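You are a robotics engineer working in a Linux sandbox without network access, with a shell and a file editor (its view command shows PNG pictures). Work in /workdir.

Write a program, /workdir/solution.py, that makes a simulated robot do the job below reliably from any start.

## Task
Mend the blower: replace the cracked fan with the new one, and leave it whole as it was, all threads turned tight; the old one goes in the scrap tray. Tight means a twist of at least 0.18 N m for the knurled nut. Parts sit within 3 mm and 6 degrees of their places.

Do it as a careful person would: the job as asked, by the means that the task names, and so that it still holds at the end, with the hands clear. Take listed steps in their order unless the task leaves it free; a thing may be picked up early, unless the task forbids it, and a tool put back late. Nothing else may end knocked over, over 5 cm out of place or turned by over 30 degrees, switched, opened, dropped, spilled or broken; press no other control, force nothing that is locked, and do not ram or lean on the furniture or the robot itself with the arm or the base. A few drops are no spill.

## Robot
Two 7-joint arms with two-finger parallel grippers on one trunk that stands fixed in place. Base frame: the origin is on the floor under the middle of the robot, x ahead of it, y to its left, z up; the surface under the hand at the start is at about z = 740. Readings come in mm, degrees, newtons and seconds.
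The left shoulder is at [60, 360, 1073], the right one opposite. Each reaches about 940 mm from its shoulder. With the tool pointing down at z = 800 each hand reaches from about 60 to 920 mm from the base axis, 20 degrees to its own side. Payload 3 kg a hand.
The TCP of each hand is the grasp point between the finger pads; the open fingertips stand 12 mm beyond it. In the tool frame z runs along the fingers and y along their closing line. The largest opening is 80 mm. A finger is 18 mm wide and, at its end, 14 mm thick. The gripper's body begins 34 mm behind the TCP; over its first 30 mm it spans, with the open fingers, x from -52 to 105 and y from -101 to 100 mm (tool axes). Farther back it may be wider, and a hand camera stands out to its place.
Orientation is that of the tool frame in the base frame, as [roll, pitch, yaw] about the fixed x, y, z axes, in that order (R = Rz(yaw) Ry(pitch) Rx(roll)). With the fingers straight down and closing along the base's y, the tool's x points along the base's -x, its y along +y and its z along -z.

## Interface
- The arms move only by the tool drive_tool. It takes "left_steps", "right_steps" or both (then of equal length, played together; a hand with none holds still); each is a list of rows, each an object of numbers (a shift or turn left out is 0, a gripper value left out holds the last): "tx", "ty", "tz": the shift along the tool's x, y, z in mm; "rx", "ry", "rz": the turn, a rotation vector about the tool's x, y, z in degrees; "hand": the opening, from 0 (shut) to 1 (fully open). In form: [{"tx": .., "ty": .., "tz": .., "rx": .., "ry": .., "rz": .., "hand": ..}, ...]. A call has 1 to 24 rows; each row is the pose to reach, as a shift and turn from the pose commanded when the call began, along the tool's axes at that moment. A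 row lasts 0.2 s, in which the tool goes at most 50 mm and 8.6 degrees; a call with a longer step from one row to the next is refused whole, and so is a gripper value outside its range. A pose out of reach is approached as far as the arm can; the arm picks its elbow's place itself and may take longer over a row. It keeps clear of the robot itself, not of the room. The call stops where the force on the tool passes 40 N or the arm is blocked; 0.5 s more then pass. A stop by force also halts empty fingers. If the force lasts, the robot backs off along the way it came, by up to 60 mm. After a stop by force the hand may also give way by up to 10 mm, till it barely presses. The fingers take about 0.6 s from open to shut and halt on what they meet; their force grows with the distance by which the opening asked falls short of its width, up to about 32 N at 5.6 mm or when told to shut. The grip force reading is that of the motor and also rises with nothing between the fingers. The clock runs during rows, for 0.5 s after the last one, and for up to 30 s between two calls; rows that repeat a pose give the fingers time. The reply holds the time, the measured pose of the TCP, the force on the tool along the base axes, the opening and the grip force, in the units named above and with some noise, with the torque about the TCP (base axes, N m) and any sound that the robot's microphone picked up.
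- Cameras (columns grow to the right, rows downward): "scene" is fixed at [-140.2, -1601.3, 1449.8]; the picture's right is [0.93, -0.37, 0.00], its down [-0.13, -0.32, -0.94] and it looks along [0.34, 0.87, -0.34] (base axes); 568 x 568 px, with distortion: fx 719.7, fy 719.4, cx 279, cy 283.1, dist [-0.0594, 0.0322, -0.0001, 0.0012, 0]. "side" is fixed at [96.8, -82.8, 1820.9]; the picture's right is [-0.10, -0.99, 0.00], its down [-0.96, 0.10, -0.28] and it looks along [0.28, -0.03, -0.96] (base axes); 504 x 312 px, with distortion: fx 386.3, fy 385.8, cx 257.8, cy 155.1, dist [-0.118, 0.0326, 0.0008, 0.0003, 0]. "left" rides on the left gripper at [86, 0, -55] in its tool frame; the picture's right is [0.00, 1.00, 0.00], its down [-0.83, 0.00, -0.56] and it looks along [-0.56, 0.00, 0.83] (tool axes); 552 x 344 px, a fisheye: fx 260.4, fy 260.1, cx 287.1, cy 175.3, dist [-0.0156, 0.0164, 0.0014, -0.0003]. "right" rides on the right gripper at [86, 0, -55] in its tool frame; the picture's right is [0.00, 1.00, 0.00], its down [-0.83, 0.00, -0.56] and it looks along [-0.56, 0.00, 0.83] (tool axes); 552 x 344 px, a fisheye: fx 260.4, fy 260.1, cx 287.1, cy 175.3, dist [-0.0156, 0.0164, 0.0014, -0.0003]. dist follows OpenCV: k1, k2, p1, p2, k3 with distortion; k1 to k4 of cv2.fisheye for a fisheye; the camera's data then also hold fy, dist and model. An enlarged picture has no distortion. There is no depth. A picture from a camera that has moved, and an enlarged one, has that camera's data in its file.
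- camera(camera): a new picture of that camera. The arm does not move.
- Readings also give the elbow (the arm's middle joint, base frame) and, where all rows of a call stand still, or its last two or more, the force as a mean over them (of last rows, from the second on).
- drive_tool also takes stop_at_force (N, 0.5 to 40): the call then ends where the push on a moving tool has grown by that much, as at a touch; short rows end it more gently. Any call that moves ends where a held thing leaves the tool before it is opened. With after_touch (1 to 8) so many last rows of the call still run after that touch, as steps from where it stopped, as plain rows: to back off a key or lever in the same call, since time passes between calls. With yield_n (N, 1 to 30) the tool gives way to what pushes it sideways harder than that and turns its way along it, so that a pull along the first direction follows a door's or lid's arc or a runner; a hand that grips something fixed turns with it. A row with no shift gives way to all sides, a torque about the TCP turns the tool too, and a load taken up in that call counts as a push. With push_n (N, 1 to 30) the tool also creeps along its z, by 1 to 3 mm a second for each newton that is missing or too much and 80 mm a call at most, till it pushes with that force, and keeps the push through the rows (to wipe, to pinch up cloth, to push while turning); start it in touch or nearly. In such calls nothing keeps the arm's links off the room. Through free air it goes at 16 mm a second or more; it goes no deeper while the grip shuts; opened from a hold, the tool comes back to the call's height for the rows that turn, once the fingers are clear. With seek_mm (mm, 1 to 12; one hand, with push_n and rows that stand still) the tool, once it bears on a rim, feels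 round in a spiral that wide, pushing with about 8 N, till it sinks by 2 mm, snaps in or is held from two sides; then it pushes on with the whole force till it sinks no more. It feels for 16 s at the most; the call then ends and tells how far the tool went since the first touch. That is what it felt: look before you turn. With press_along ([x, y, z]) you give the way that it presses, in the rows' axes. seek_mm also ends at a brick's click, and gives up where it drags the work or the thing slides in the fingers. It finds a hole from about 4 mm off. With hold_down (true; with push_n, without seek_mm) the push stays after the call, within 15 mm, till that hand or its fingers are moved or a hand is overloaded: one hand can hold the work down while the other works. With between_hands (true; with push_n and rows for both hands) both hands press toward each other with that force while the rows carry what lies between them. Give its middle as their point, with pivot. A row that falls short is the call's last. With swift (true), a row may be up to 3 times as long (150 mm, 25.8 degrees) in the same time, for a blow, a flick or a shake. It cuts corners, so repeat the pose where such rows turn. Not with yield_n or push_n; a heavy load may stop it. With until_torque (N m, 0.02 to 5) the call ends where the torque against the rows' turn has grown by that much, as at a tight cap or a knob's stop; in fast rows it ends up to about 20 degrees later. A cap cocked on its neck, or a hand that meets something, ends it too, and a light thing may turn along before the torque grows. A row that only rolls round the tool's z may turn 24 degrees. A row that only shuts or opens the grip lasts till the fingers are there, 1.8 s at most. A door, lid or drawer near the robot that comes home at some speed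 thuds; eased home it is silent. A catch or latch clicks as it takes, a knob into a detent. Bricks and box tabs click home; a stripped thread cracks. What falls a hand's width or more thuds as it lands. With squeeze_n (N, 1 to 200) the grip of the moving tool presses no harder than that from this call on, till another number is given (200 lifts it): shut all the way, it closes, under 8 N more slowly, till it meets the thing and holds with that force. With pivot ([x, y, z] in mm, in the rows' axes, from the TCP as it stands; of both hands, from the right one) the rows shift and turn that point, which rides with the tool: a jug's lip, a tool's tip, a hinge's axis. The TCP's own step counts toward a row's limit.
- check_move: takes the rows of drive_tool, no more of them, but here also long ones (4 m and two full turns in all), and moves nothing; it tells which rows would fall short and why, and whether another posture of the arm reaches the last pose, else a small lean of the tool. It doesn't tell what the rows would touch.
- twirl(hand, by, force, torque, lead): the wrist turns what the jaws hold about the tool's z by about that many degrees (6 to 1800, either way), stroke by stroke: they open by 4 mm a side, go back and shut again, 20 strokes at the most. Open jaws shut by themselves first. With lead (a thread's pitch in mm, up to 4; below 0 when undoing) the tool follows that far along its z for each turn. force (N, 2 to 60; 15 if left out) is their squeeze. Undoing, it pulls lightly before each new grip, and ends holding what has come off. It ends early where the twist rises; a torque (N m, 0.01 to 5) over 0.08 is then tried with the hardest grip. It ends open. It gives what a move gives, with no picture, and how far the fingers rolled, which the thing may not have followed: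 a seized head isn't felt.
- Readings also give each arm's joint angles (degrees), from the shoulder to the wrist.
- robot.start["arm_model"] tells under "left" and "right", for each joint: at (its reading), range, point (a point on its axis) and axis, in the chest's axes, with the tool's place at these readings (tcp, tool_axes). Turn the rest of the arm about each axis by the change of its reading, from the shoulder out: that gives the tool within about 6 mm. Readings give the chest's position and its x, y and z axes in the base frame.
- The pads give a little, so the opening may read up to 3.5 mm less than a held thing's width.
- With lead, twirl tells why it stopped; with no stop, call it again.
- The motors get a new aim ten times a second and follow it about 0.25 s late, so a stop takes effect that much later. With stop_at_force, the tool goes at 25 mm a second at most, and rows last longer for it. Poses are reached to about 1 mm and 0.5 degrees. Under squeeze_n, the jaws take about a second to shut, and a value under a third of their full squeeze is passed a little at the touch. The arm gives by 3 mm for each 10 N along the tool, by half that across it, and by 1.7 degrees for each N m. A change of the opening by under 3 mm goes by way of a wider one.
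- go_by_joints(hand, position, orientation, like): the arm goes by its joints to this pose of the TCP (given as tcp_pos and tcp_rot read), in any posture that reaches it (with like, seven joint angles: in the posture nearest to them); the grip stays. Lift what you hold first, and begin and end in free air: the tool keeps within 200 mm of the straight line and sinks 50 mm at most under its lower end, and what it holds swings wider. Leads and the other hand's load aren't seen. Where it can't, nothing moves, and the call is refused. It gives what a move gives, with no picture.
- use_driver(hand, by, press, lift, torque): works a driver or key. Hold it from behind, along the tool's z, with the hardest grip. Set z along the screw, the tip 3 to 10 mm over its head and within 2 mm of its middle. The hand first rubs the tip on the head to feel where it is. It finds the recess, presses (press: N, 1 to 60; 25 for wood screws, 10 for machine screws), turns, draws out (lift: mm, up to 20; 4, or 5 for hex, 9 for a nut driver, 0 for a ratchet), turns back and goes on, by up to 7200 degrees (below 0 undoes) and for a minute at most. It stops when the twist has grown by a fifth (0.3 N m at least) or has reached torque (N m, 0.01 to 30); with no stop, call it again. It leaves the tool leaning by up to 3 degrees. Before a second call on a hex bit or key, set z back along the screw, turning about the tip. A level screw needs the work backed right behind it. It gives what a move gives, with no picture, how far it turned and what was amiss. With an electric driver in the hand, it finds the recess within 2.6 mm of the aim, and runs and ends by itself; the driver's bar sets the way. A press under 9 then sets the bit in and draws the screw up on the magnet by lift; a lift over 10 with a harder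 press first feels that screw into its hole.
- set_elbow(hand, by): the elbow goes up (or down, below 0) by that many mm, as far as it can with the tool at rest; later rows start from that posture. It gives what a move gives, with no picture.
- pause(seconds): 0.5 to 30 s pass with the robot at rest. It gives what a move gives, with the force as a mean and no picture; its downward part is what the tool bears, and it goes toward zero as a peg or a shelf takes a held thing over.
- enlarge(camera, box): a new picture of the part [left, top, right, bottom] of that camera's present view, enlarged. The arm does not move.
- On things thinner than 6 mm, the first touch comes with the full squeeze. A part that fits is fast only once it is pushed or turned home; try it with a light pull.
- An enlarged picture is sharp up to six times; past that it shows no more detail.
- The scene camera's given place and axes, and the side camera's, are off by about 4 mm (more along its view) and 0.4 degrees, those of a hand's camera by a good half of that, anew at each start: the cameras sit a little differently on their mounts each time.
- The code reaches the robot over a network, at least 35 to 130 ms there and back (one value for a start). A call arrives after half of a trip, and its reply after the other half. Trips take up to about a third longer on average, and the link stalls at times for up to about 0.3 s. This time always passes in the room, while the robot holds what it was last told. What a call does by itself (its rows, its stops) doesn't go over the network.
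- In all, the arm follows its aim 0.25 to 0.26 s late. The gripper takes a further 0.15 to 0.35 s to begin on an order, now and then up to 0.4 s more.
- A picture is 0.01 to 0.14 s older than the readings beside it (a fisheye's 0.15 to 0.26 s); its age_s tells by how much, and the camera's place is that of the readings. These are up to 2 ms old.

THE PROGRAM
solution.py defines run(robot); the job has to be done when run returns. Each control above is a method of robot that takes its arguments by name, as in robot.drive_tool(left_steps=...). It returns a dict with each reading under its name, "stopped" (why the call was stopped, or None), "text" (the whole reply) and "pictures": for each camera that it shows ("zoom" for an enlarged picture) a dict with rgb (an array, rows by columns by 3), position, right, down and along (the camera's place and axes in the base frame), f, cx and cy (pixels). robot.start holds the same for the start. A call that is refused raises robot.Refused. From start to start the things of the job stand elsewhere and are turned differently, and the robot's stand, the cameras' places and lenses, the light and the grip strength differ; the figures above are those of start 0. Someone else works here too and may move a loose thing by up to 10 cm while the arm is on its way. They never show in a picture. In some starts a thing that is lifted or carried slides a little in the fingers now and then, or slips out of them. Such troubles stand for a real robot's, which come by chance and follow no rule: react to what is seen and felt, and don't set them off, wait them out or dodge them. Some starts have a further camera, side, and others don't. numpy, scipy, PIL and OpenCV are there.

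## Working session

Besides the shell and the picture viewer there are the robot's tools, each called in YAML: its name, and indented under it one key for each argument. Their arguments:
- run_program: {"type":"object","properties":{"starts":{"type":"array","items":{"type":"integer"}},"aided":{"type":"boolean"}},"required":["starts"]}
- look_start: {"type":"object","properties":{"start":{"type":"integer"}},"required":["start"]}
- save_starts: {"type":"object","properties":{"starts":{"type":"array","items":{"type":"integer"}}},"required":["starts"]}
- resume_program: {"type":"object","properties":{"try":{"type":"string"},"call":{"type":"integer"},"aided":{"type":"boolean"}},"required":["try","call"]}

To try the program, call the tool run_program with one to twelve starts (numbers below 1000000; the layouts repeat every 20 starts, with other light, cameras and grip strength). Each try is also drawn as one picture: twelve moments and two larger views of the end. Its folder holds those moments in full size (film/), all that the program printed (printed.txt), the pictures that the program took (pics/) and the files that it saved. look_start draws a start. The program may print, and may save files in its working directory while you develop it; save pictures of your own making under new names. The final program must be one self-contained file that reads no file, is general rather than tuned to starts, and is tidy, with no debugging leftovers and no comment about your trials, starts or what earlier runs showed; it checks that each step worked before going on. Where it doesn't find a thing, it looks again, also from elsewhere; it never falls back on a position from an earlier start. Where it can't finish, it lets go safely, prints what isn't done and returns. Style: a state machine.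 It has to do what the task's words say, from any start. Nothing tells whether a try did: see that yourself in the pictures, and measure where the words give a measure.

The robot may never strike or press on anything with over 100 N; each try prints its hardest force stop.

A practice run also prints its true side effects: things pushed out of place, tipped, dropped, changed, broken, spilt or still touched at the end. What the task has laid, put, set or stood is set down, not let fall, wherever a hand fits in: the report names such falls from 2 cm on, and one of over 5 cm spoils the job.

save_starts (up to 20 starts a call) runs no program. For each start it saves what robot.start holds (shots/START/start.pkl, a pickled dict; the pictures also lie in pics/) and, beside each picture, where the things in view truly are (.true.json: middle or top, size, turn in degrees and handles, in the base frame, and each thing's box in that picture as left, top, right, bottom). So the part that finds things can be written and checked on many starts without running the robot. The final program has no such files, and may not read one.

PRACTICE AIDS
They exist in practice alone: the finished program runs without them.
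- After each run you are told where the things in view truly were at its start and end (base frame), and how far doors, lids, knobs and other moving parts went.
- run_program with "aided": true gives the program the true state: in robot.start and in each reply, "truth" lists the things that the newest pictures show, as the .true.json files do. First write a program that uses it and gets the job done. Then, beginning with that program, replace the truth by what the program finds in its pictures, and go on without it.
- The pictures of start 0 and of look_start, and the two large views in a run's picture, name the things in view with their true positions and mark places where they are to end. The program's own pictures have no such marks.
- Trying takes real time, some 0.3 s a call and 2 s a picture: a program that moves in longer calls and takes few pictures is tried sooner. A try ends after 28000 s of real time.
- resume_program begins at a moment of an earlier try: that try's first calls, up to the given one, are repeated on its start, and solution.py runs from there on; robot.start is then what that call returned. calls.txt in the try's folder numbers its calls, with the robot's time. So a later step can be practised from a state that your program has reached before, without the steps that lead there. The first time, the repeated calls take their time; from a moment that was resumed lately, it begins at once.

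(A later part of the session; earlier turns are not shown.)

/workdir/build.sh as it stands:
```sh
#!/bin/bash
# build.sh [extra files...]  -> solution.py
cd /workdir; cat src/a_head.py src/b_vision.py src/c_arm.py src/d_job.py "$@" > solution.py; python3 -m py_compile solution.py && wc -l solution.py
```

run_program:
  starts: [601,613,614,615,616,617,618,619,620,621,622,626]
  aided: true

```text
start 601: the program ran to its end; ended at 658 s after 419 calls; force stops 0; side effects: none; picture: runs/054_start601/film.png
truly, at the start (base frame, mm): fan housing middle [445.0, 58.0, 796.0], turned -61.0 degrees; fan middle [509.0, 408.0, 758.0], turned 29.0 degrees; knurled nut middle [445.0, 58.0, 839.0], turned -61.0 degrees; fan guard middle [445.0, 58.0, 858.0], turned -61.0 degrees; cracked fan middle [442.0, 54.0, 814.0], turned -61.0 degrees; scrap top [466.0, -334.0, 744.0], turned -119.0 degrees; leaflet middle [797.0, -60.0, 873.0], turned -96.0 degrees; scrap tray middle [466.0, -334.0, 755.0], turned -119.0 degrees
truly, at the end (base frame, mm): fan housing middle [440.0, 59.0, 796.0], turned -62.0 degrees; fan middle [435.0, 60.0, 814.0], turned -130.0 degrees; knurled nut middle [440.0, 59.0, 839.0], turned -128.0 degrees; fan guard middle [440.0, 59.0, 858.0], turned -61.0 degrees; cracked fan middle [468.0, -338.0, 762.0], turned -60.0 degrees; scrap top [466.0, -334.0, 744.0], turned -119.0 degrees; scrap tray middle [466.0, -334.0, 755.0], turned -119.0 degrees
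Could not bring the nut to the shaft: the nut has left the fingers.
Could not bring the nut to the shaft: the nut has left the fingers.
The nut is upside down; turning it over.
Could not bring the guard to the housing: the guard has left the fingers.
Could not bring the guard to the housing: the guard has left the fingers.
The blower is mended.

start 613: the program ran to its end; ended at 456 s after 279 calls; force stops 0; side effects: none; picture: runs/054_start613/film.png
truly, at the start (base frame, mm): fan housing middle [547.0, -16.0, 796.0], turned -77.0 degrees; fan middle [504.0, 293.0, 758.0], turned -116.0 degrees; knurled nut middle [547.0, -16.0, 839.0], turned -77.0 degrees; fan guard middle [547.0, -16.0, 858.0], turned -77.0 degrees; cracked fan middle [543.0, -19.0, 814.0], turned -77.0 degrees; scrap top [490.0, -367.0, 744.0], turned -68.0 degrees; scrap tray middle [490.0, -367.0, 755.0], turned -68.0 degrees; leaflet middle [831.0, -10.0, 873.0], turned -96.0 degrees
truly, at the end (base frame, mm): fan housing middle [547.0, -18.0, 796.0], turned -77.0 degrees; fan middle [546.0, -13.0, 814.0], turned 163.0 degrees; knurled nut middle [547.0, -18.0, 839.0], turned 39.0 degrees; fan guard middle [547.0, -18.0, 858.0], turned -78.0 degrees; cracked fan middle [488.0, -372.0, 762.0], turned -76.0 degrees; scrap top [490.0, -367.0, 744.0], turned -68.0 degrees; scrap tray middle [490.0, -367.0, 755.0], turned -68.0 degrees
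Could not bring the guard to the housing: the guard has left the fingers.
The blower is mended.

start 614: the program ran to its end; ended at 438 s after 251 calls; force stops 0; side effects: none; picture: runs/054_start614/film.png
truly, at the start (base frame, mm): fan housing middle [494.0, 74.0, 796.0], turned -48.0 degrees; fan middle [589.0, 406.0, 758.0], turned -71.0 degrees; knurled nut middle [494.0, 74.0, 839.0], turned -48.0 degrees; fan guard middle [494.0, 74.0, 858.0], turned -48.0 degrees; cracked fan middle [492.0, 69.0, 814.0], turned -48.0 degrees; scrap top [651.0, -246.0, 744.0], turned -88.0 degrees; scrap tray middle [651.0, -246.0, 755.0], turned -88.0 degrees
truly, at the end (base frame, mm): fan housing middle [495.0, 76.0, 796.0], turned -48.0 degrees; fan middle [493.0, 71.0, 814.0], turned -50.0 degrees; knurled nut middle [495.0, 76.0, 839.0], turned 57.0 degrees; fan guard middle [495.0, 76.0, 858.0], turned -49.0 degrees; cracked fan middle [646.0, -247.0, 762.0], turned -47.0 degrees; scrap top [651.0, -246.0, 744.0], turned -88.0 degrees
The blower is mended.

start 615: the program ran to its end; ended at 463 s after 272 calls; force stops 0; side effects: none; picture: runs/054_start615/film.png
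truly, at the start (base frame, mm): fan housing middle [458.0, -130.0, 796.0], turned -122.0 degrees; fan middle [649.0, 138.0, 758.0], turned -147.0 degrees; knurled nut middle [458.0, -130.0, 839.0], turned -122.0 degrees; fan guard middle [458.0, -130.0, 858.0], turned -122.0 degrees; cracked fan middle [453.0, -130.0, 814.0], turned -122.0 degrees; scrap top [499.0, -477.0, 744.0], turned -105.0 degrees; scrap tray middle [499.0, -477.0, 755.0], turned -105.0 degrees
truly, at the end (base frame, mm): fan housing middle [456.0, -127.0, 796.0], turned -121.0 degrees; fan middle [450.0, -127.0, 814.0], turned -119.0 degrees; knurled nut middle [456.0, -127.0, 839.0], turned -1.0 degrees; fan guard middle [456.0, -127.0, 858.0], turned -121.0 degrees; cracked fan middle [492.0, -469.0, 762.0], turned -120.0 degrees; scrap top [499.0, -477.0, 744.0], turned -105.0 degrees; scrap tray middle [499.0, -477.0, 755.0], turned -105.0 degrees
Could not lay the nut aside: the nut has left the fingers.
Could not lay the nut aside: the right hand was stopped: stopped in row 1 (right hand): the held thing left the tool; the commanded pose is now the measured one.
The blower is mended.

start 616: the program ran to its end; ended at 495 s after 283 calls; force stops 0; side effects: none; picture: runs/054_start616/film.png
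truly, at the start (base frame, mm): fan housing middle [440.0, 54.0, 796.0], turned -115.0 degrees; fan middle [630.0, 321.0, 758.0], turned -72.0 degrees; knurled nut middle [440.0, 54.0, 839.0], turned -115.0 degrees; fan guard middle [440.0, 54.0, 858.0], turned -115.0 degrees; cracked fan middle [435.0, 54.0, 814.0], turned -115.0 degrees; scrap top [462.0, -263.0, 744.0], turned -115.0 degrees; scrap tray middle [462.0, -263.0, 755.0], turned -115.0 degrees; leaflet middle [760.0, -21.0, 873.0], turned -85.0 degrees
truly, at the end (base frame, mm): fan housing middle [440.0, 56.0, 796.0], turned -114.0 degrees; fan middle [434.0, 56.0, 814.0], turned -111.0 degrees; knurled nut middle [440.0, 56.0, 839.0], turned 7.0 degrees; fan guard middle [440.0, 56.0, 858.0], turned -115.0 degrees; cracked fan middle [457.0, -265.0, 762.0], turned -107.0 degrees; scrap top [462.0, -263.0, 744.0], turned -115.0 degrees; scrap tray middle [462.0, -263.0, 755.0], turned -115.0 degrees
Could not bring the nut to the shaft: the nut has left the fingers.
The blower is mended.

start 617: the program ran to its end; ended at 489 s after 309 calls; force stops 0; side effects: none; picture: runs/054_start617/film.png
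truly, at the start (base frame, mm): fan housing middle [462.0, -23.0, 796.0], turned -83.0 degrees; fan middle [677.0, 200.0, 758.0], turned -5.0 degrees; knurled nut middle [462.0, -23.0, 839.0], turned -83.0 degrees; fan guard middle [462.0, -23.0, 858.0], turned -83.0 degrees; cracked fan middle [457.0, -26.0, 814.0], turned -83.0 degrees; scrap top [486.0, -279.0, 744.0], turned -93.0 degrees; leaflet middle [757.0, -237.0, 873.0], turned -98.0 degrees; scrap tray middle [486.0, -279.0, 755.0], turned -93.0 degrees
truly, at the end (base frame, mm): fan housing middle [460.0, -22.0, 796.0], turned -81.0 degrees; fan middle [456.0, -25.0, 814.0], turned -82.0 degrees; knurled nut middle [460.0, -22.0, 839.0], turned -172.0 degrees; fan guard middle [460.0, -22.0, 858.0], turned -82.0 degrees; cracked fan middle [485.0, -283.0, 762.0], turned -80.0 degrees; scrap top [486.0, -280.0, 744.0], turned -93.0 degrees; scrap tray middle [486.0, -280.0, 755.0], turned -93.0 degrees
Could not lay the nut aside: the nut has left the fingers.
The blower is mended.

start 618: the program ran to its end; ended at 445 s after 259 calls; force stops 0; side effects: none; picture: runs/054_start618/film.png
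truly, at the start (base frame, mm): fan housing middle [510.0, -59.0, 796.0], turned -86.0 degrees; fan middle [528.0, 232.0, 758.0], turned 37.0 degrees; knurled nut middle [510.0, -59.0, 839.0], turned -86.0 degrees; fan guard middle [510.0, -59.0, 858.0], turned -86.0 degrees; cracked fan middle [506.0, -62.0, 814.0], turned -86.0 degrees; scrap top [433.0, -346.0, 744.0], turned -79.0 degrees; leaflet middle [779.0, -3.0, 873.0], turned -94.0 degrees; scrap tray middle [433.0, -346.0, 755.0], turned -79.0 degrees
truly, at the end (base frame, mm): fan housing middle [506.0, -60.0, 796.0], turned -85.0 degrees; fan middle [511.0, -62.0, 814.0], turned 36.0 degrees; knurled nut middle [506.0, -60.0, 839.0], turned 67.0 degrees; fan guard middle [506.0, -60.0, 858.0], turned -85.0 degrees; cracked fan middle [429.0, -350.0, 762.0], turned -84.0 degrees; scrap top [433.0, -346.0, 744.0], turned -79.0 degrees; scrap tray middle [433.0, -346.0, 755.0], turned -79.0 degrees
The blower is mended.

start 619: the program ran to its end; ended at 441 s after 270 calls; force stops 0; side effects: none; picture: runs/054_start619/film.png
truly, at the start (base frame, mm): fan housing middle [413.0, 65.0, 796.0], turned -51.0 degrees; fan middle [525.0, 387.0, 758.0], turned 39.0 degrees; knurled nut middle [413.0, 65.0, 839.0], turned -51.0 degrees; fan guard middle [413.0, 65.0, 858.0], turned -51.0 degrees; cracked fan middle [411.0, 60.0, 814.0], turned -51.0 degrees; scrap top [489.0, -292.0, 744.0], turned -97.0 degrees; leaflet middle [738.0, -109.0, 873.0], turned -86.0 degrees; scrap tray middle [489.0, -292.0, 755.0], turned -97.0 degrees
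truly, at the end (base frame, mm): fan housing middle [414.0, 65.0, 796.0], turned -51.0 degrees; fan middle [419.0, 66.0, 814.0], turned 68.0 degrees; knurled nut middle [414.0, 65.0, 839.0], turned 83.0 degrees; fan guard middle [414.0, 65.0, 858.0], turned -51.0 degrees; cracked fan middle [489.0, -298.0, 762.0], turned -51.0 degrees; scrap top [489.0, -292.0, 744.0], turned -97.0 degrees; scrap tray middle [489.0, -292.0, 755.0], turned -97.0 degrees
The blower is mended.

start 620: the program ran to its end; ended at 462 s after 273 calls; force stops 1, the hardest at 40 N; side effects: none; picture: runs/054_start620/film.png
truly, at the start (base frame, mm): fan housing middle [418.0, -18.0, 796.0], turned -91.0 degrees; fan middle [405.0, 229.0, 758.0], turned -69.0 degrees; knurled nut middle [418.0, -18.0, 839.0], turned -91.0 degrees; fan guard middle [418.0, -18.0, 858.0], turned -91.0 degrees; cracked fan middle [413.0, -20.0, 814.0], turned -91.0 degrees; scrap top [415.0, -377.0, 744.0], turned -110.0 degrees; scrap tray middle [415.0, -377.0, 755.0], turned -110.0 degrees; leaflet middle [725.0, -114.0, 873.0], turned -78.0 degrees
truly, at the end (base frame, mm): fan housing middle [417.0, -13.0, 796.0], turned -90.0 degrees; fan middle [413.0, -15.0, 814.0], turned -91.0 degrees; knurled nut middle [417.0, -13.0, 839.0], turned 37.0 degrees; fan guard middle [417.0, -13.0, 858.0], turned -89.0 degrees; cracked fan middle [412.0, -381.0, 762.0], turned -88.0 degrees; scrap top [415.0, -377.0, 744.0], turned -110.0 degrees; scrap tray middle [415.0, -377.0, 755.0], turned -110.0 degrees
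The blower is mended.

start 621: the program ran to its end; ended at 427 s after 254 calls; force stops 0; side effects: none; picture: runs/054_start621/film.png
truly, at the start (base frame, mm): fan housing middle [445.0, 58.0, 796.0], turned -61.0 degrees; fan middle [509.0, 408.0, 758.0], turned 29.0 degrees; knurled nut middle [445.0, 58.0, 839.0], turned -61.0 degrees; fan guard middle [445.0, 58.0, 858.0], turned -61.0 degrees; cracked fan middle [442.0, 54.0, 814.0], turned -61.0 degrees; scrap top [466.0, -334.0, 744.0], turned -119.0 degrees; leaflet middle [797.0, -60.0, 873.0], turned -96.0 degrees; scrap tray middle [466.0, -334.0, 755.0], turned -119.0 degrees
truly, at the end (base frame, mm): fan housing middle [446.0, 61.0, 796.0], turned -60.0 degrees; fan middle [443.0, 56.0, 814.0], turned -61.0 degrees; knurled nut middle [446.0, 61.0, 839.0], turned 61.0 degrees; fan guard middle [446.0, 61.0, 858.0], turned -59.0 degrees; cracked fan middle [464.0, -338.0, 762.0], turned -60.0 degrees; scrap top [466.0, -334.0, 744.0], turned -119.0 degrees; scrap tray middle [466.0, -334.0, 755.0], turned -119.0 degrees
The blower is mended.

start 622: the program ran to its end; ended at 492 s after 287 calls; force stops 0; side effects: none; picture: runs/054_start622/film.png
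truly, at the start (base frame, mm): fan housing middle [433.0, 16.0, 796.0], turned -44.0 degrees; fan middle [531.0, 382.0, 758.0], turned 10.0 degrees; knurled nut middle [433.0, 16.0, 839.0], turned -44.0 degrees; fan guard middle [433.0, 16.0, 858.0], turned -44.0 degrees; cracked fan middle [432.0, 11.0, 814.0], turned -44.0 degrees; scrap top [456.0, -294.0, 744.0], turned -90.0 degrees; scrap tray middle [456.0, -294.0, 755.0], turned -90.0 degrees; leaflet middle [733.0, 23.0, 873.0], turned -83.0 degrees
truly, at the end (base frame, mm): fan housing middle [433.0, 14.0, 796.0], turned -43.0 degrees; fan middle [432.0, 9.0, 814.0], turned -44.0 degrees; knurled nut middle [433.0, 14.0, 839.0], turned 96.0 degrees; fan guard middle [433.0, 14.0, 858.0], turned -46.0 degrees; cracked fan middle [454.0, -299.0, 762.0], turned -44.0 degrees; scrap top [456.0, -294.0, 744.0], turned -90.0 degrees; scrap tray middle [456.0, -294.0, 755.0], turned -90.0 degrees
Could not pick up the new fan: the fingers shut to 0 mm, which is not the new fan.
The blower is mended.

start 626: the program ran to its end; ended at 419 s after 246 calls; force stops 0; side effects: none; picture: runs/054_start626/film.png
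truly, at the start (base frame, mm): fan housing middle [441.0, -133.0, 796.0], turned -93.0 degrees; fan middle [453.0, 202.0, 758.0], turned -10.0 degrees; knurled nut middle [441.0, -133.0, 839.0], turned -93.0 degrees; fan guard middle [441.0, -133.0, 858.0], turned -93.0 degrees; cracked fan middle [436.0, -135.0, 814.0], turned -93.0 degrees; scrap top [437.0, -418.0, 744.0], turned -75.0 degrees; scrap tray middle [437.0, -418.0, 755.0], turned -75.0 degrees; leaflet middle [776.0, -195.0, 873.0], turned -100.0 degrees
truly, at the end (base frame, mm): fan housing middle [442.0, -130.0, 796.0], turned -92.0 degrees; fan middle [437.0, -132.0, 814.0], turned -91.0 degrees; knurled nut middle [442.0, -130.0, 839.0], turned 43.0 degrees; fan guard middle [442.0, -130.0, 858.0], turned -91.0 degrees; cracked fan middle [433.0, -419.0, 762.0], turned -93.0 degrees; scrap top [437.0, -418.0, 744.0], turned -75.0 degrees; scrap tray middle [437.0, -418.0, 755.0], turned -75.0 degrees
The blower is mended.
```

```bash
cd /workdir; f=runs/054_start620/log.txt; n=$(grep -n "stops so far: 1" $f | head -1 | cut -d: -f1); sed -n "$((n-7)),$((n+4))p" $f | cut -c1-330; echo ------; f=runs/054_start615/log.txt; n=$(grep -n ">>>.*was stopped" $f | head -1 | cut -d: -f1); sed -n "$((n-9)),$((n+8))p" $f | cut -c1-290; echo -----; f=runs/054_start622/log.txt; n=$(grep -n ">>>.*shut to" $f | head -1 | cut -d: -f1); sed -n "$((n-11)),$((n+1))p" $f | cut -c1-250
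```

```text
   82.0 r drive n13  [417.7, -16.8, 847.9] [-180.0, -0.2, 123.6] F [-1.2, -0.4, 0.5] T 0.0 w 41.0 0.1 J [16, 16, 26, 138, -15, 28, 111] 
   83.3 r drive n1  [417.2, -16.5, 847.9] [180.0, -0.2, 123.8] F [-0.4, -0.6, 1.2] T -0.01 w 27.9 36.9 J [16, 16, 26, 138, -15, 28, 111] 
   86.4 r drive n13 {'until_torque': 1.0} [418.2, -16.9, 848.9] [180.0, 0.0, 54.2] F [-1.2, -2.7, -2.8] T 0.03 w 28.0 36.8 J [-30, 45, 71, 133, -62, 49, -149] 
   88.3 r drive n1  [418.2, -16.9, 848.9] [179.9, 0.0, 54.2] F [0.1, -0.2, -0.7] T -0.02 w 41.1 0.1 J [-30, 45, 71, 133, -62, 49, -149] 
   91.5 r drive n13  [417.4, -16.4, 848.2] [180.0, -0.1, 123.3] F [0.0, -0.2, -0.4] T 0.03 w 41.1 0.0 J [15, 16, 27, 138, -16, 28, 112] 
   92.3 r drive n1  [417.8, -16.8, 849.3] [180.0, -0.1, 123.9] F [0.5, 1.0, -0.1] T 0.02 w 41.1 0.1 J [14, 16, 28, 138, -16, 28, 111] 
   93.0 r drive n1  [418.4, -16.0, 848.1] [180.0, -0.1, 124.0] F [-0.9, 0.6, -0.6] T 0.02 w 41.1 0.0 J [15, 16, 27, 138, -16, 28, 111] 
   94.4 r drive n1  [417.5, -16.3, 848.2] [-179.9, -0.1, 124.0] F [-1.3, -1.2, -0.5] T 0.07 w 28.4 37.2 J [14, 16, 28, 138, -16, 28, 111] stops so far: 1, the hardest at 40 N | stopped in row 1 (right hand): the force on the tool passed its limit at 40 N (the readings are from after the stop); the commanded pose is now the measu
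   95.2 r drive n1  [417.5, -16.3, 848.2] [-179.9, -0.2, 124.0] F [-0.5, -0.6, 0.5] T -0.01 w 28.4 36.7 J [14, 16, 28, 138, -16, 28, 111] stops so far: 1, the hardest at 40 N
   98.4 r drive n13 {'until_torque': 1.0} [417.5, -16.0, 849.2] [179.9, 0.1, 54.0] F [-3.2, -3.3, 0.5] T -0.03 w 28.3 36.9 J [-30, 45, 71, 133, -62, 49, -149] stops so far: 1, the hardest at 40 N
   100.3 r drive n1  [417.5, -16.1, 849.2] [-180.0, 0.1, 54.2] F [0.0, -0.5, 0.2] T 0.01 w 41.2 0.0 J [-30, 45, 71, 133, -62, 49, -149] stops so far: 1, the hardest at 40 N
   103.5 r drive n13  [417.7, -16.8, 848.6] [179.9, -0.2, 123.2] F [-0.6, 0.8, 0.9] T 0.03 w 41.2 0.1 J [15, 16, 27, 138, -15, 28, 112] stops so far: 1, the hardest at 40 N
------
   163.8 r drive n7 {'stop_at_force': 7.0} [457.4, -128.5, 860.4] [-179.8, 0.0, 40.4] F [-0.6, -0.7, -1.2] T 0.0 w 28.0 27.9 J [-40, 22, 65, 143, -39, 34, -163] 
STATE park_nut 163.8 | fan housing [ 457. -129.  852.] -120.0 0; fan [654. 135. 776.] -147.0 0; knurled nut [ 457. -129.  859.] 41.0 0; fan guard [406. 136. 769.] -123.0 0; cracked fan [ 457. -129.  832.] -120.0 0 | mounts [3.77, -2.83, -2.08, -0.27, 0.32, -0.01] [-2.38, 0.39, -0.36, 0.18,
   165.3 r drive n4 {'stop_at_force': 10.0} [456.9, -129.7, 878.4] [-179.8, 0.0, 40.5] F [0.2, -0.3, -0.6] T 0.01 w 28.0 28.0 J [-46, 20, 72, 144, -34, 35, -166] 
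   168.9 r drive n15  [456.9, -128.6, 879.0] [179.9, 0.0, -179.7] F [0.8, 0.4, -0.4] T 0.03 w 28.0 27.7 J [-9, 7, 38, 145, -8, 30, 36] 
   173.9 r drive n22  [331.7, -633.8, 877.8] [179.9, -0.3, 179.7] F [-0.9, 0.4, -0.6] T -0.01 w 28.0 27.9 J [-42, -5, -3, 159, -1, 26, -44] 
   175.9 r drive n7  [335.8, -636.7, 772.7] [-179.8, 0.0, 179.7] F [-0.1, -0.2, 0.9] T 0.02 w 0.5 15.1 J [-43, 17, -2, 156, 3, 7, -47] 
>>> Could not lay the nut aside: the nut has left the fingers.
STATE recover 175.9 | fan housing [ 457. -129.  852.] -120.0 0; fan [654. 135. 776.] -147.0 0; knurled nut [ 339. -646.  754.] -177.0 0; fan guard [406. 136. 769.] -123.0 0; cracked fan [ 457. -129.  832.] -120.0 0 | mounts [3.77, -2.83, -2.08, -0.27, 0.32, -0.01] [-2.38, 0.39, -0.36, 0.18
   176.7 r drive n9  [335.7, -636.6, 772.9] [-179.8, 0.0, 179.7] F [0.3, 0.7, 0.2] T -0.03 w 0.5 15.5 J [-43, 17, -2, 156, 3, 7, -47] stopped in row 1 (right hand): the held thing left the tool; the commanded pose is now the measured one
>>> Could not lay the nut aside: the right hand was stopped: stopped in row 1 (right hand): the held thing left the tool; the commanded pose is now the measured one.
STATE recover 176.7 | fan housing [ 457. -129.  852.] -120.0 0; fan [654. 135. 776.] -147.0 0; knurled nut [ 339. -646.  754.] -177.0 0; fan guard [406. 136. 769.] -123.0 0; cracked fan [ 457. -129.  832.] -120.0 0 | mounts [3.77, -2.83, -2.08, -0.27, 0.32, -0.01] [-2.38, 0.39, -0.36, 0.18
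   179.1 r drive n9  [335.5, -635.4, 982.7] [-179.8, 0.0, 179.7] F [0.1, 0.1, 0.9] T 0.0 w 0.5 14.9 J [-40, -20, -5, 154, -2, 46, -43] 
   180.4 r drive n1  [310.2, -636.4, 985.3] [179.8, -0.1, 179.9] F [-0.3, -1.0, -0.2] T 0.0 w 79.5 0.1 J [-42, -24, -6, 157, -4, 47, -45] 
  FIND v15 nut [ 338.2 -645.8  754. ] sup 0.99 err [-0.8  0.2  0. ] tilt 0 yaw -177.0
  MEASURE v16 nut [ 338.  -645.2  756.3] axis [-0.3  0.1] sup 0.98 intool [-28.2  -9.6 228.9] err [-1.   0.8  2.3] tilt 0 yaw -177.0
   182.3 r drive n4  [308.8, -636.3, 986.6] [180.0, 0.1, -89.4] F [0.3, -0.2, 0.2] T -0.01 w 79.5 0.0 J [-27, -26, -22, 157, -12, 48, -129] 
   183.5 r drive n3  [332.3, -659.5, 985.7] [-179.9, 0.1, -90.4] F [-0.3, -0.4, -0.2] T 0.01 w 79.5 0.0 J [-25, -19, -23, 151, -10, 47, -130] 
  FIND v18 nut [ 339.8 -644.2  754. ] sup 0.99 err [0.8 1.8 0. ] tilt 0 yaw -177.0
-----
   211.6 l drive n1  [502.8, 385.2, 831.0] [179.9, 0.1, 179.9] F [0.0, 0.3, -0.5] T 0.01 w 79.9 0.1 J [-5, 11, 2, 148, -1, 21, -2] 
  MEASURE v21 new fan [526.6 386.1 776.6] axis [0. 0.] sup 0.76 intool [-23.7   0.8  54.5] err [-0.4  0.1  0.6] tilt 0 yaw 10.0
   213.0 l drive n3  [526.9, 385.5, 793.7] [-179.6, 0.0, 179.9] F [0.2, -0.2, 0.3] T 0.02 w 58.6 0.1 J [-5, 20, 2, 142, -1, 18, -3] 
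   214.5 l drive n5 {'stop_at_force': 6.0} [525.8, 386.4, 776.8] [-179.6, 0.0, 179.9] F [-0.5, -0.1, -0.1] T -0.02 w 58.6 0.0 J [-5, 23, 2, 142, -1, 15, -3] 
   215.3 l drive n1  [526.9, 386.8, 775.6] [179.9, 0.1, 179.9] F [-0.6, -0.6, 0.3] T 0.04 w 58.6 0.1 J [-4, 23, 1, 142, -2, 15, -2] 
   216.0 l drive n1  [527.0, 385.4, 775.9] [179.9, 0.1, 179.9] F [-0.7, 0.9, -0.1] T -0.01 w 58.6 0.0 J [-4, 23, 1, 142, -2, 15, -2] 
   216.8 l drive n1  [526.2, 386.7, 777.3] [179.8, -0.4, 179.9] F [0.1, -0.1, 0.0] T 0.01 w 58.6 0.0 J [-4, 23, 1, 142, -2, 16, -2] 
   217.5 l drive n1  [526.8, 385.3, 775.4] [-179.6, 0.0, 179.9] F [0.1, 0.9, -0.3] T -0.01 w 58.6 0.1 J [-5, 23, 2, 142, -1, 15, -3] 
   218.3 l drive n1  [526.3, 386.7, 775.5] [179.9, 0.1, 179.9] F [0.5, -0.3, -0.6] T 0.01 w 58.6 0.1 J [-4, 23, 1, 142, -2, 15, -2] 
   219.6 l drive n1  [526.3, 386.5, 775.5] [179.9, 0.1, 179.9] F [-0.7, -0.4, 0.2] T 0.01 w 0.0 33.6 J [-4, 23, 1, 142, -2, 15, -2] 
   220.8 l drive n1  [526.3, 386.5, 775.5] [179.9, 0.1, 179.9] F [-0.3, -0.4, -0.5] T -0.02 w 59.4 0.1 J [-4, 23, 1, 142, -2, 15, -2] 
>>> Could not pick up the new fan: the fingers shut to 0 mm, which is not the new fan.
STATE recover 220.8 | fan housing [433.  15. 852.] -43.0 0; fan [577. 392. 776.] 9.0 0; knurled nut [ 434. -485.  754.] -120.0 0; fan guard [354. 509. 769.] -43.0 0; cracked fan [ 456. -294.  780.] -44.0 0 | mounts [4.07, 1.86, -2.34, -0.25, 0.24, 0.
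```

run_program:
  starts: [623,624,625,627,628,629,630,631,632,633,634,635]
  aided: true

```text
start 623: the program ran to its end; ended at 678 s after 445 calls; force stops 0; side effects: none; picture: runs/055_start623/film.png
truly, at the start (base frame, mm): fan housing middle [635.0, -44.0, 796.0], turned -66.0 degrees; fan middle [691.0, 288.0, 758.0], turned 170.0 degrees; knurled nut middle [635.0, -44.0, 839.0], turned -66.0 degrees; fan guard middle [635.0, -44.0, 858.0], turned -66.0 degrees; cracked fan middle [632.0, -48.0, 814.0], turned -66.0 degrees; scrap top [503.0, -382.0, 744.0], turned -93.0 degrees; scrap tray middle [503.0, -382.0, 755.0], turned -93.0 degrees
truly, at the end (base frame, mm): fan housing middle [638.0, -47.0, 796.0], turned -67.0 degrees; fan middle [636.0, -42.0, 814.0], turned 173.0 degrees; knurled nut middle [638.0, -47.0, 839.0], turned 151.0 degrees; fan guard middle [638.0, -47.0, 858.0], turned -67.0 degrees; cracked fan middle [497.0, -388.0, 762.0], turned -72.0 degrees; scrap top [503.0, -382.0, 744.0], turned -93.0 degrees; scrap tray middle [503.0, -382.0, 755.0], turned -93.0 degrees
Could not lay the nut aside: the nut has left the fingers.
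Could not bring the new fan to the shaft: the new fan has left the fingers.
Could not bring the nut to the shaft: the nut has left the fingers.
Could not bring the nut to the shaft: the nut has left the fingers.
The blower is mended.

start 624: the program ran to its end; ended at 481 s after 284 calls; force stops 0; side effects: none; picture: runs/055_start624/film.png
truly, at the start (base frame, mm): fan housing middle [520.0, 113.0, 796.0], turned -67.0 degrees; fan middle [438.0, 379.0, 758.0], turned -21.0 degrees; knurled nut middle [520.0, 113.0, 839.0], turned -67.0 degrees; fan guard middle [520.0, 113.0, 858.0], turned -67.0 degrees; cracked fan middle [516.0, 109.0, 814.0], turned -67.0 degrees; scrap top [443.0, -267.0, 744.0], turned -105.0 degrees; leaflet middle [790.0, -59.0, 873.0], turned -89.0 degrees; scrap tray middle [443.0, -267.0, 755.0], turned -105.0 degrees
truly, at the end (base frame, mm): fan housing middle [518.0, 109.0, 796.0], turned -65.0 degrees; fan middle [514.0, 105.0, 814.0], turned -69.0 degrees; knurled nut middle [518.0, 109.0, 839.0], turned 15.0 degrees; fan guard middle [518.0, 109.0, 858.0], turned -66.0 degrees; cracked fan middle [442.0, -273.0, 762.0], turned -65.0 degrees; scrap top [443.0, -267.0, 744.0], turned -105.0 degrees; scrap tray middle [443.0, -267.0, 755.0], turned -105.0 degrees
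The blower is mended.

start 625: the program ran to its end; ended at 439 s after 254 calls; force stops 0; side effects: none; picture: runs/055_start625/film.png
truly, at the start (base frame, mm): fan housing middle [443.0, -81.0, 796.0], turned -141.0 degrees; fan middle [606.0, 186.0, 758.0], turned -96.0 degrees; knurled nut middle [443.0, -81.0, 839.0], turned -141.0 degrees; fan guard middle [443.0, -81.0, 858.0], turned -141.0 degrees; cracked fan middle [439.0, -79.0, 814.0], turned -141.0 degrees; scrap top [478.0, -397.0, 744.0], turned -123.0 degrees; scrap tray middle [478.0, -397.0, 755.0], turned -123.0 degrees; leaflet middle [769.0, -158.0, 873.0], turned -91.0 degrees
truly, at the end (base frame, mm): fan housing middle [443.0, -80.0, 796.0], turned -140.0 degrees; fan middle [439.0, -78.0, 814.0], turned -149.0 degrees; knurled nut middle [443.0, -80.0, 839.0], turned -34.0 degrees; fan guard middle [443.0, -80.0, 858.0], turned -140.0 degrees; cracked fan middle [473.0, -393.0, 762.0], turned -144.0 degrees; scrap top [478.0, -397.0, 744.0], turned -123.0 degrees; scrap tray middle [478.0, -397.0, 755.0], turned -123.0 degrees
The blower is mended.

start 627: the program ran to its end; ended at 489 s after 291 calls; force stops 0; side effects: none; picture: runs/055_start627/film.png
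truly, at the start (base frame, mm): fan housing middle [519.0, -190.0, 796.0], turned -73.0 degrees; fan middle [491.0, 80.0, 758.0], turned 165.0 degrees; knurled nut middle [519.0, -190.0, 839.0], turned -73.0 degrees; fan guard middle [519.0, -190.0, 858.0], turned -73.0 degrees; cracked fan middle [515.0, -194.0, 814.0], turned -73.0 degrees; scrap top [534.0, -455.0, 744.0], turned -93.0 degrees; scrap tray middle [534.0, -455.0, 755.0], turned -93.0 degrees
truly, at the end (base frame, mm): fan housing middle [518.0, -188.0, 796.0], turned -73.0 degrees; fan middle [516.0, -183.0, 814.0], turned 166.0 degrees; knurled nut middle [518.0, -188.0, 839.0], turned 52.0 degrees; fan guard middle [518.0, -188.0, 858.0], turned -73.0 degrees; cracked fan middle [528.0, -460.0, 762.0], turned -72.0 degrees; scrap top [534.0, -455.0, 744.0], turned -93.0 degrees; scrap tray middle [534.0, -455.0, 755.0], turned -93.0 degrees
Could not bring the nut to the shaft: the nut has left the fingers.
The blower is mended.

start 628: the program ran to its end; ended at 454 s after 261 calls; force stops 0; side effects: none; picture: runs/055_start628/film.png
truly, at the start (base frame, mm): fan housing middle [544.0, 31.0, 796.0], turned -93.0 degrees; fan middle [685.0, 448.0, 758.0], turned -124.0 degrees; knurled nut middle [544.0, 31.0, 839.0], turned -93.0 degrees; fan guard middle [544.0, 31.0, 858.0], turned -93.0 degrees; cracked fan middle [539.0, 29.0, 814.0], turned -93.0 degrees; scrap top [621.0, -260.0, 744.0], turned -82.0 degrees; scrap tray middle [621.0, -260.0, 755.0], turned -82.0 degrees
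truly, at the end (base frame, mm): fan housing middle [546.0, 33.0, 796.0], turned -93.0 degrees; fan middle [546.0, 38.0, 814.0], turned 153.0 degrees; knurled nut middle [546.0, 33.0, 839.0], turned 37.0 degrees; fan guard middle [546.0, 33.0, 858.0], turned -93.0 degrees; cracked fan middle [615.0, -260.0, 762.0], turned -93.0 degrees; scrap top [621.0, -260.0, 744.0], turned -82.0 degrees; scrap tray middle [621.0, -260.0, 755.0], turned -82.0 degrees
The blower is mended.

start 629: the program ran to its end; ended at 483 s after 290 calls; force stops 0; side effects: none; picture: runs/055_start629/film.png
truly, at the start (base frame, mm): fan housing middle [411.0, -46.0, 796.0], turned -107.0 degrees; fan middle [461.0, 323.0, 758.0], turned -152.0 degrees; knurled nut middle [411.0, -46.0, 839.0], turned -107.0 degrees; fan guard middle [411.0, -46.0, 858.0], turned -107.0 degrees; cracked fan middle [406.0, -47.0, 814.0], turned -107.0 degrees; scrap top [398.0, -344.0, 744.0], turned -66.0 degrees; leaflet middle [715.0, -1.0, 873.0], turned -99.0 degrees; scrap tray middle [398.0, -344.0, 755.0], turned -66.0 degrees
truly, at the end (base frame, mm): fan housing middle [412.0, -46.0, 796.0], turned -106.0 degrees; fan middle [413.0, -41.0, 814.0], turned 135.0 degrees; knurled nut middle [412.0, -46.0, 839.0], turned 23.0 degrees; fan guard middle [412.0, -46.0, 858.0], turned -107.0 degrees; cracked fan middle [393.0, -346.0, 762.0], turned -108.0 degrees; scrap top [398.0, -344.0, 744.0], turned -66.0 degrees; scrap tray middle [398.0, -344.0, 755.0], turned -66.0 degrees
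Could not bring the nut to the shaft: the nut has left the fingers.
The blower is mended.

start 630: the program ran to its end; ended at 457 s after 255 calls; force stops 0; side effects: none; picture: runs/055_start630/film.png
truly, at the start (base frame, mm): fan housing middle [412.0, -124.0, 796.0], turned -87.0 degrees; fan middle [521.0, 149.0, 758.0], turned 88.0 degrees; knurled nut middle [412.0, -124.0, 839.0], turned -87.0 degrees; fan guard middle [412.0, -124.0, 858.0], turned -87.0 degrees; cracked fan middle [408.0, -126.0, 814.0], turned -87.0 degrees; scrap top [410.0, -491.0, 744.0], turned -114.0 degrees; scrap tray middle [410.0, -491.0, 755.0], turned -114.0 degrees; leaflet middle [724.0, -255.0, 873.0], turned -103.0 degrees
truly, at the end (base frame, mm): fan housing middle [413.0, -123.0, 796.0], turned -87.0 degrees; fan middle [417.0, -126.0, 814.0], turned 32.0 degrees; knurled nut middle [413.0, -123.0, 839.0], turned 59.0 degrees; fan guard middle [413.0, -123.0, 858.0], turned -87.0 degrees; cracked fan middle [406.0, -499.0, 762.0], turned -88.0 degrees; scrap top [410.0, -491.0, 744.0], turned -114.0 degrees; scrap tray middle [410.0, -491.0, 755.0], turned -114.0 degrees; leaflet middle [724.0, -255.0, 873.0], turned -103.0 degrees
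The blower is mended.

start 631: the program ran to its end; ended at 480 s after 268 calls; force stops 0; side effects: none; picture: runs/055_start631/film.png
truly, at the start (base frame, mm): fan housing middle [441.0, -37.0, 796.0], turned -93.0 degrees; fan middle [417.0, 242.0, 758.0], turned 14.0 degrees; knurled nut middle [441.0, -37.0, 839.0], turned -93.0 degrees; fan guard middle [441.0, -37.0, 858.0], turned -93.0 degrees; cracked fan middle [436.0, -39.0, 814.0], turned -93.0 degrees; scrap top [408.0, -332.0, 744.0], turned -94.0 degrees; scrap tray middle [408.0, -332.0, 755.0], turned -94.0 degrees; leaflet middle [731.0, -66.0, 873.0], turned -99.0 degrees
truly, at the end (base frame, mm): fan housing middle [440.0, -38.0, 796.0], turned -93.0 degrees; fan middle [444.0, -41.0, 814.0], turned 27.0 degrees; knurled nut middle [440.0, -38.0, 839.0], turned 7.0 degrees; fan guard middle [440.0, -38.0, 858.0], turned -93.0 degrees; cracked fan middle [402.0, -336.0, 762.0], turned -91.0 degrees; scrap top [408.0, -332.0, 744.0], turned -94.0 degrees; scrap tray middle [408.0, -332.0, 755.0], turned -94.0 degrees
The blower is mended.

start 632: the program ran to its end; ended at 440 s after 241 calls; force stops 1, the hardest at 40 N; side effects: none; picture: runs/055_start632/film.png
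truly, at the start (base frame, mm): fan housing middle [448.0, -40.0, 796.0], turned -90.0 degrees; fan middle [602.0, 271.0, 758.0], turned -109.0 degrees; knurled nut middle [448.0, -40.0, 839.0], turned -90.0 degrees; fan guard middle [448.0, -40.0, 858.0], turned -90.0 degrees; cracked fan middle [443.0, -42.0, 814.0], turned -90.0 degrees; scrap top [412.0, -332.0, 744.0], turned -92.0 degrees; leaflet middle [706.0, -97.0, 873.0], turned -95.0 degrees; scrap tray middle [412.0, -332.0, 755.0], turned -92.0 degrees
truly, at the end (base frame, mm): fan housing middle [446.0, -38.0, 796.0], turned -90.0 degrees; fan middle [441.0, -41.0, 814.0], turned -86.0 degrees; knurled nut middle [446.0, -38.0, 839.0], turned 35.0 degrees; fan guard middle [446.0, -38.0, 858.0], turned -88.0 degrees; cracked fan middle [410.0, -333.0, 762.0], turned -85.0 degrees; scrap top [412.0, -332.0, 744.0], turned -92.0 degrees; scrap tray middle [412.0, -332.0, 755.0], turned -92.0 degrees
The blower is mended.

start 633: the program ran to its end; ended at 447 s after 277 calls; force stops 0; side effects: none; picture: runs/055_start633/film.png
truly, at the start (base frame, mm): fan housing middle [547.0, -16.0, 796.0], turned -77.0 degrees; fan middle [504.0, 293.0, 758.0], turned -116.0 degrees; knurled nut middle [547.0, -16.0, 839.0], turned -77.0 degrees; fan guard middle [547.0, -16.0, 858.0], turned -77.0 degrees; cracked fan middle [543.0, -19.0, 814.0], turned -77.0 degrees; scrap top [490.0, -367.0, 744.0], turned -68.0 degrees; scrap tray middle [490.0, -367.0, 755.0], turned -68.0 degrees; leaflet middle [831.0, -10.0, 873.0], turned -96.0 degrees
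truly, at the end (base frame, mm): fan housing middle [547.0, -13.0, 796.0], turned -76.0 degrees; fan middle [543.0, -16.0, 814.0], turned -78.0 degrees; knurled nut middle [547.0, -13.0, 839.0], turned 67.0 degrees; fan guard middle [547.0, -13.0, 858.0], turned -79.0 degrees; cracked fan middle [486.0, -369.0, 762.0], turned -74.0 degrees; scrap top [490.0, -367.0, 744.0], turned -68.0 degrees; scrap tray middle [490.0, -367.0, 755.0], turned -68.0 degrees
Could not bring the new fan to the shaft: the new fan has left the fingers.
The blower is mended.

start 634: the program ran to its end; ended at 432 s after 273 calls; force stops 0; side effects: none; picture: runs/055_start634/film.png
truly, at the start (base frame, mm): fan housing middle [494.0, 74.0, 796.0], turned -48.0 degrees; fan middle [589.0, 406.0, 758.0], turned -71.0 degrees; knurled nut middle [494.0, 74.0, 839.0], turned -48.0 degrees; fan guard middle [494.0, 74.0, 858.0], turned -48.0 degrees; cracked fan middle [492.0, 69.0, 814.0], turned -48.0 degrees; scrap top [651.0, -246.0, 744.0], turned -88.0 degrees; scrap tray middle [651.0, -246.0, 755.0], turned -88.0 degrees; leaflet middle [865.0, 172.0, 873.0], turned -88.0 degrees
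truly, at the end (base frame, mm): fan housing middle [494.0, 76.0, 796.0], turned -48.0 degrees; fan middle [491.0, 72.0, 814.0], turned -50.0 degrees; knurled nut middle [494.0, 76.0, 839.0], turned 77.0 degrees; fan guard middle [494.0, 76.0, 858.0], turned -49.0 degrees; cracked fan middle [651.0, -251.0, 762.0], turned -48.0 degrees; scrap top [651.0, -246.0, 744.0], turned -88.0 degrees
The blower is mended.

start 635: the program ran to its end; ended at 443 s after 265 calls; force stops 0; side effects: none; picture: runs/055_start635/film.png
truly, at the start (base frame, mm): fan housing middle [458.0, -130.0, 796.0], turned -122.0 degrees; fan middle [649.0, 138.0, 758.0], turned -147.0 degrees; knurled nut middle [458.0, -130.0, 839.0], turned -122.0 degrees; fan guard middle [458.0, -130.0, 858.0], turned -122.0 degrees; cracked fan middle [453.0, -130.0, 814.0], turned -122.0 degrees; scrap top [498.0, -477.0, 744.0], turned -105.0 degrees; scrap tray middle [498.0, -477.0, 755.0], turned -105.0 degrees; leaflet middle [793.0, -241.0, 873.0], turned -101.0 degrees
truly, at the end (base frame, mm): fan housing middle [456.0, -130.0, 796.0], turned -120.0 degrees; fan middle [451.0, -130.0, 814.0], turned -119.0 degrees; knurled nut middle [456.0, -130.0, 839.0], turned 26.0 degrees; fan guard middle [456.0, -130.0, 858.0], turned -121.0 degrees; cracked fan middle [492.0, -477.0, 762.0], turned -119.0 degrees; scrap top [498.0, -477.0, 744.0], turned -105.0 degrees; scrap tray middle [498.0, -477.0, 755.0], turned -105.0 degrees
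The blower is mended.
```

```bash
cd /workdir; f=runs/055_start632/log.txt; n=$(grep -n "stops so far: 1" $f | head -1 | cut -d: -f1); head -$n $f | grep STATE | tail -1 | cut -c1-40; sed -n "$((n-3)),$((n+2))p" $f | cut -c1-300; echo; grep "STATE\|>>>" runs/055_start623/log.txt | cut -c1-70 | tr '\n' ';' | sed 's/| fan housing[^;]*//g'; echo; ./build.sh; cmp solution.py /tmp/final_v2.py && echo same as the version run on 601-612
```

```text
STATE start_nut 296.9 | fan housing [447
   296.1 r drive n1  [446.2, -38.9, 860.2] [180.0, -0.1, 49.6] F [-0.7, 0.2, 0.1] T 0.01 w 28.1 30.9 J [-3, 18, 40, 136, -22, 32, -174] 
   296.9 r drive n1  [446.2, -38.7, 861.2] [180.0, -0.1, 49.6] F [-0.5, 1.0, -0.6] T 0.0 w 28.1 30.8 J [-3, 18, 40, 136, -22, 32, -174] 
STATE start_nut 296.9 | fan housing [447. -39. 852.] -89.0 0; fan [447. -39. 832.] -86.0 0; knurled nut [446. -39. 861.] 50.0 0; fan guard [376. 200. 769.] -90.0 0; cracked fan [ 414. -330.  780.] -85.0 0 | mounts [0.48, 0.3, -2.01, 0.28, 0.21, -0.01] [0.23, -0.52, 1.38, -0.04, -0.06, 0.0]
   298.5 r drive n11 {'stop_at_force': 4.0} [446.7, -38.7, 853.8] [180.0, -0.1, 49.7] F [0.1, -1.0, -0.3] T -0.01 w 28.1 30.9 J [-2, 19, 39, 136, -24, 31, -173] stops so far: 1, the hardest at 40 N | stopped in row 6 (right hand): the force on the tool passed its limit at 40 N (the readings are from
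   302.6 r drive n13 {'push_n': 4.0, 'until_torque': 0.15} [446.0, -38.6, 852.7] [-180.0, -0.1, 119.5] F [-2.3, -1.2, 2.5] T -0.07 w 28.1 31.0 J [45, 15, -5, 137, 3, 28, 98] stops so far: 1, the hardest at 40 N
   304.1 r drive n7 {'stop_at_force': 4.0} [446.0, -38.6, 852.7] [-180.0, -0.1, 119.6] F [-1.4, 0.1, -0.3] T -0.01 w 28.1 31.5 J [45, 15, -5, 137, 3, 28, 98] stops so far: 1, the hardest at 40 N | stopped in row 4 (right hand): the force on the tool changed by as much as was asked; the commanded pos

STATE survey 0.0 |  | mounts [0.0, 0.0, 0.0, 0.0, 0.0, 0.0] [0.0, 0.0,;STATE pull_guard 5.5 ; fan [693.;STATE park_guard 36.0 ; fan [693;STATE undo_nut 48.8 ; fan [693. ;STATE park_nut 163.6 ; fan [693.;>>> Could not lay the nut aside: the nut has left the fingers.;STATE recover 171.5 ; fan [693. ;STATE free_nut 181.0 ; fan [693.;STATE recover 227.8 ; fan [693. ;STATE put_straight 237.1 ; fan [;STATE return_blower 264.8 ; fan ;STATE undo_nut 299.6 ; fan [693.;STATE pull_old_fan 299.6 ; fan [;STATE scrap_old_fan 306.4 ; fan ;STATE pick_new_fan 322.9 ; fan [;STATE bring_new_fan 345.9 ; fan ;>>> Could not bring the new fan to the shaft: the new fan has left the;STATE recover 348.5 ; fan [692. ;STATE pick_new_fan 357.2 ; fan [;STATE bring_new_fan 406.0 ; fan ;STATE seat_new_fan 418.0 ; fan [;STATE pick_nut 429.4 ; fan [638.;STATE bring_nut 450.0 ; fan [638;>>> Could not bring the nut to the shaft: the nut has left the fingers;STATE recover 459.6 ; fan [638. ;STATE pick_nut 468.0 ; fan [638.;STATE bring_nut 483.1 ; fan [638;>>> Could not bring the nut to the shaft: the nut has left the fingers;STATE recover 485.9 ; fan [638. ;STATE pick_nut 492.4 ; fan [638.;STATE bring_nut 506.9 ; fan [638;STATE start_nut 525.9 ; fan [638;STATE run_nut_down 534.2 ; fan [;STATE tighten_nut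 605.6 ; fan [6;STATE pick_guard 627.8 ; fan [63;STATE bring_guard 652.2 ; fan [6;STATE press_guard 666.8 ; fan [6;>>> The blower is mended.;
1472 solution.py
same as the version run on 601-612
```

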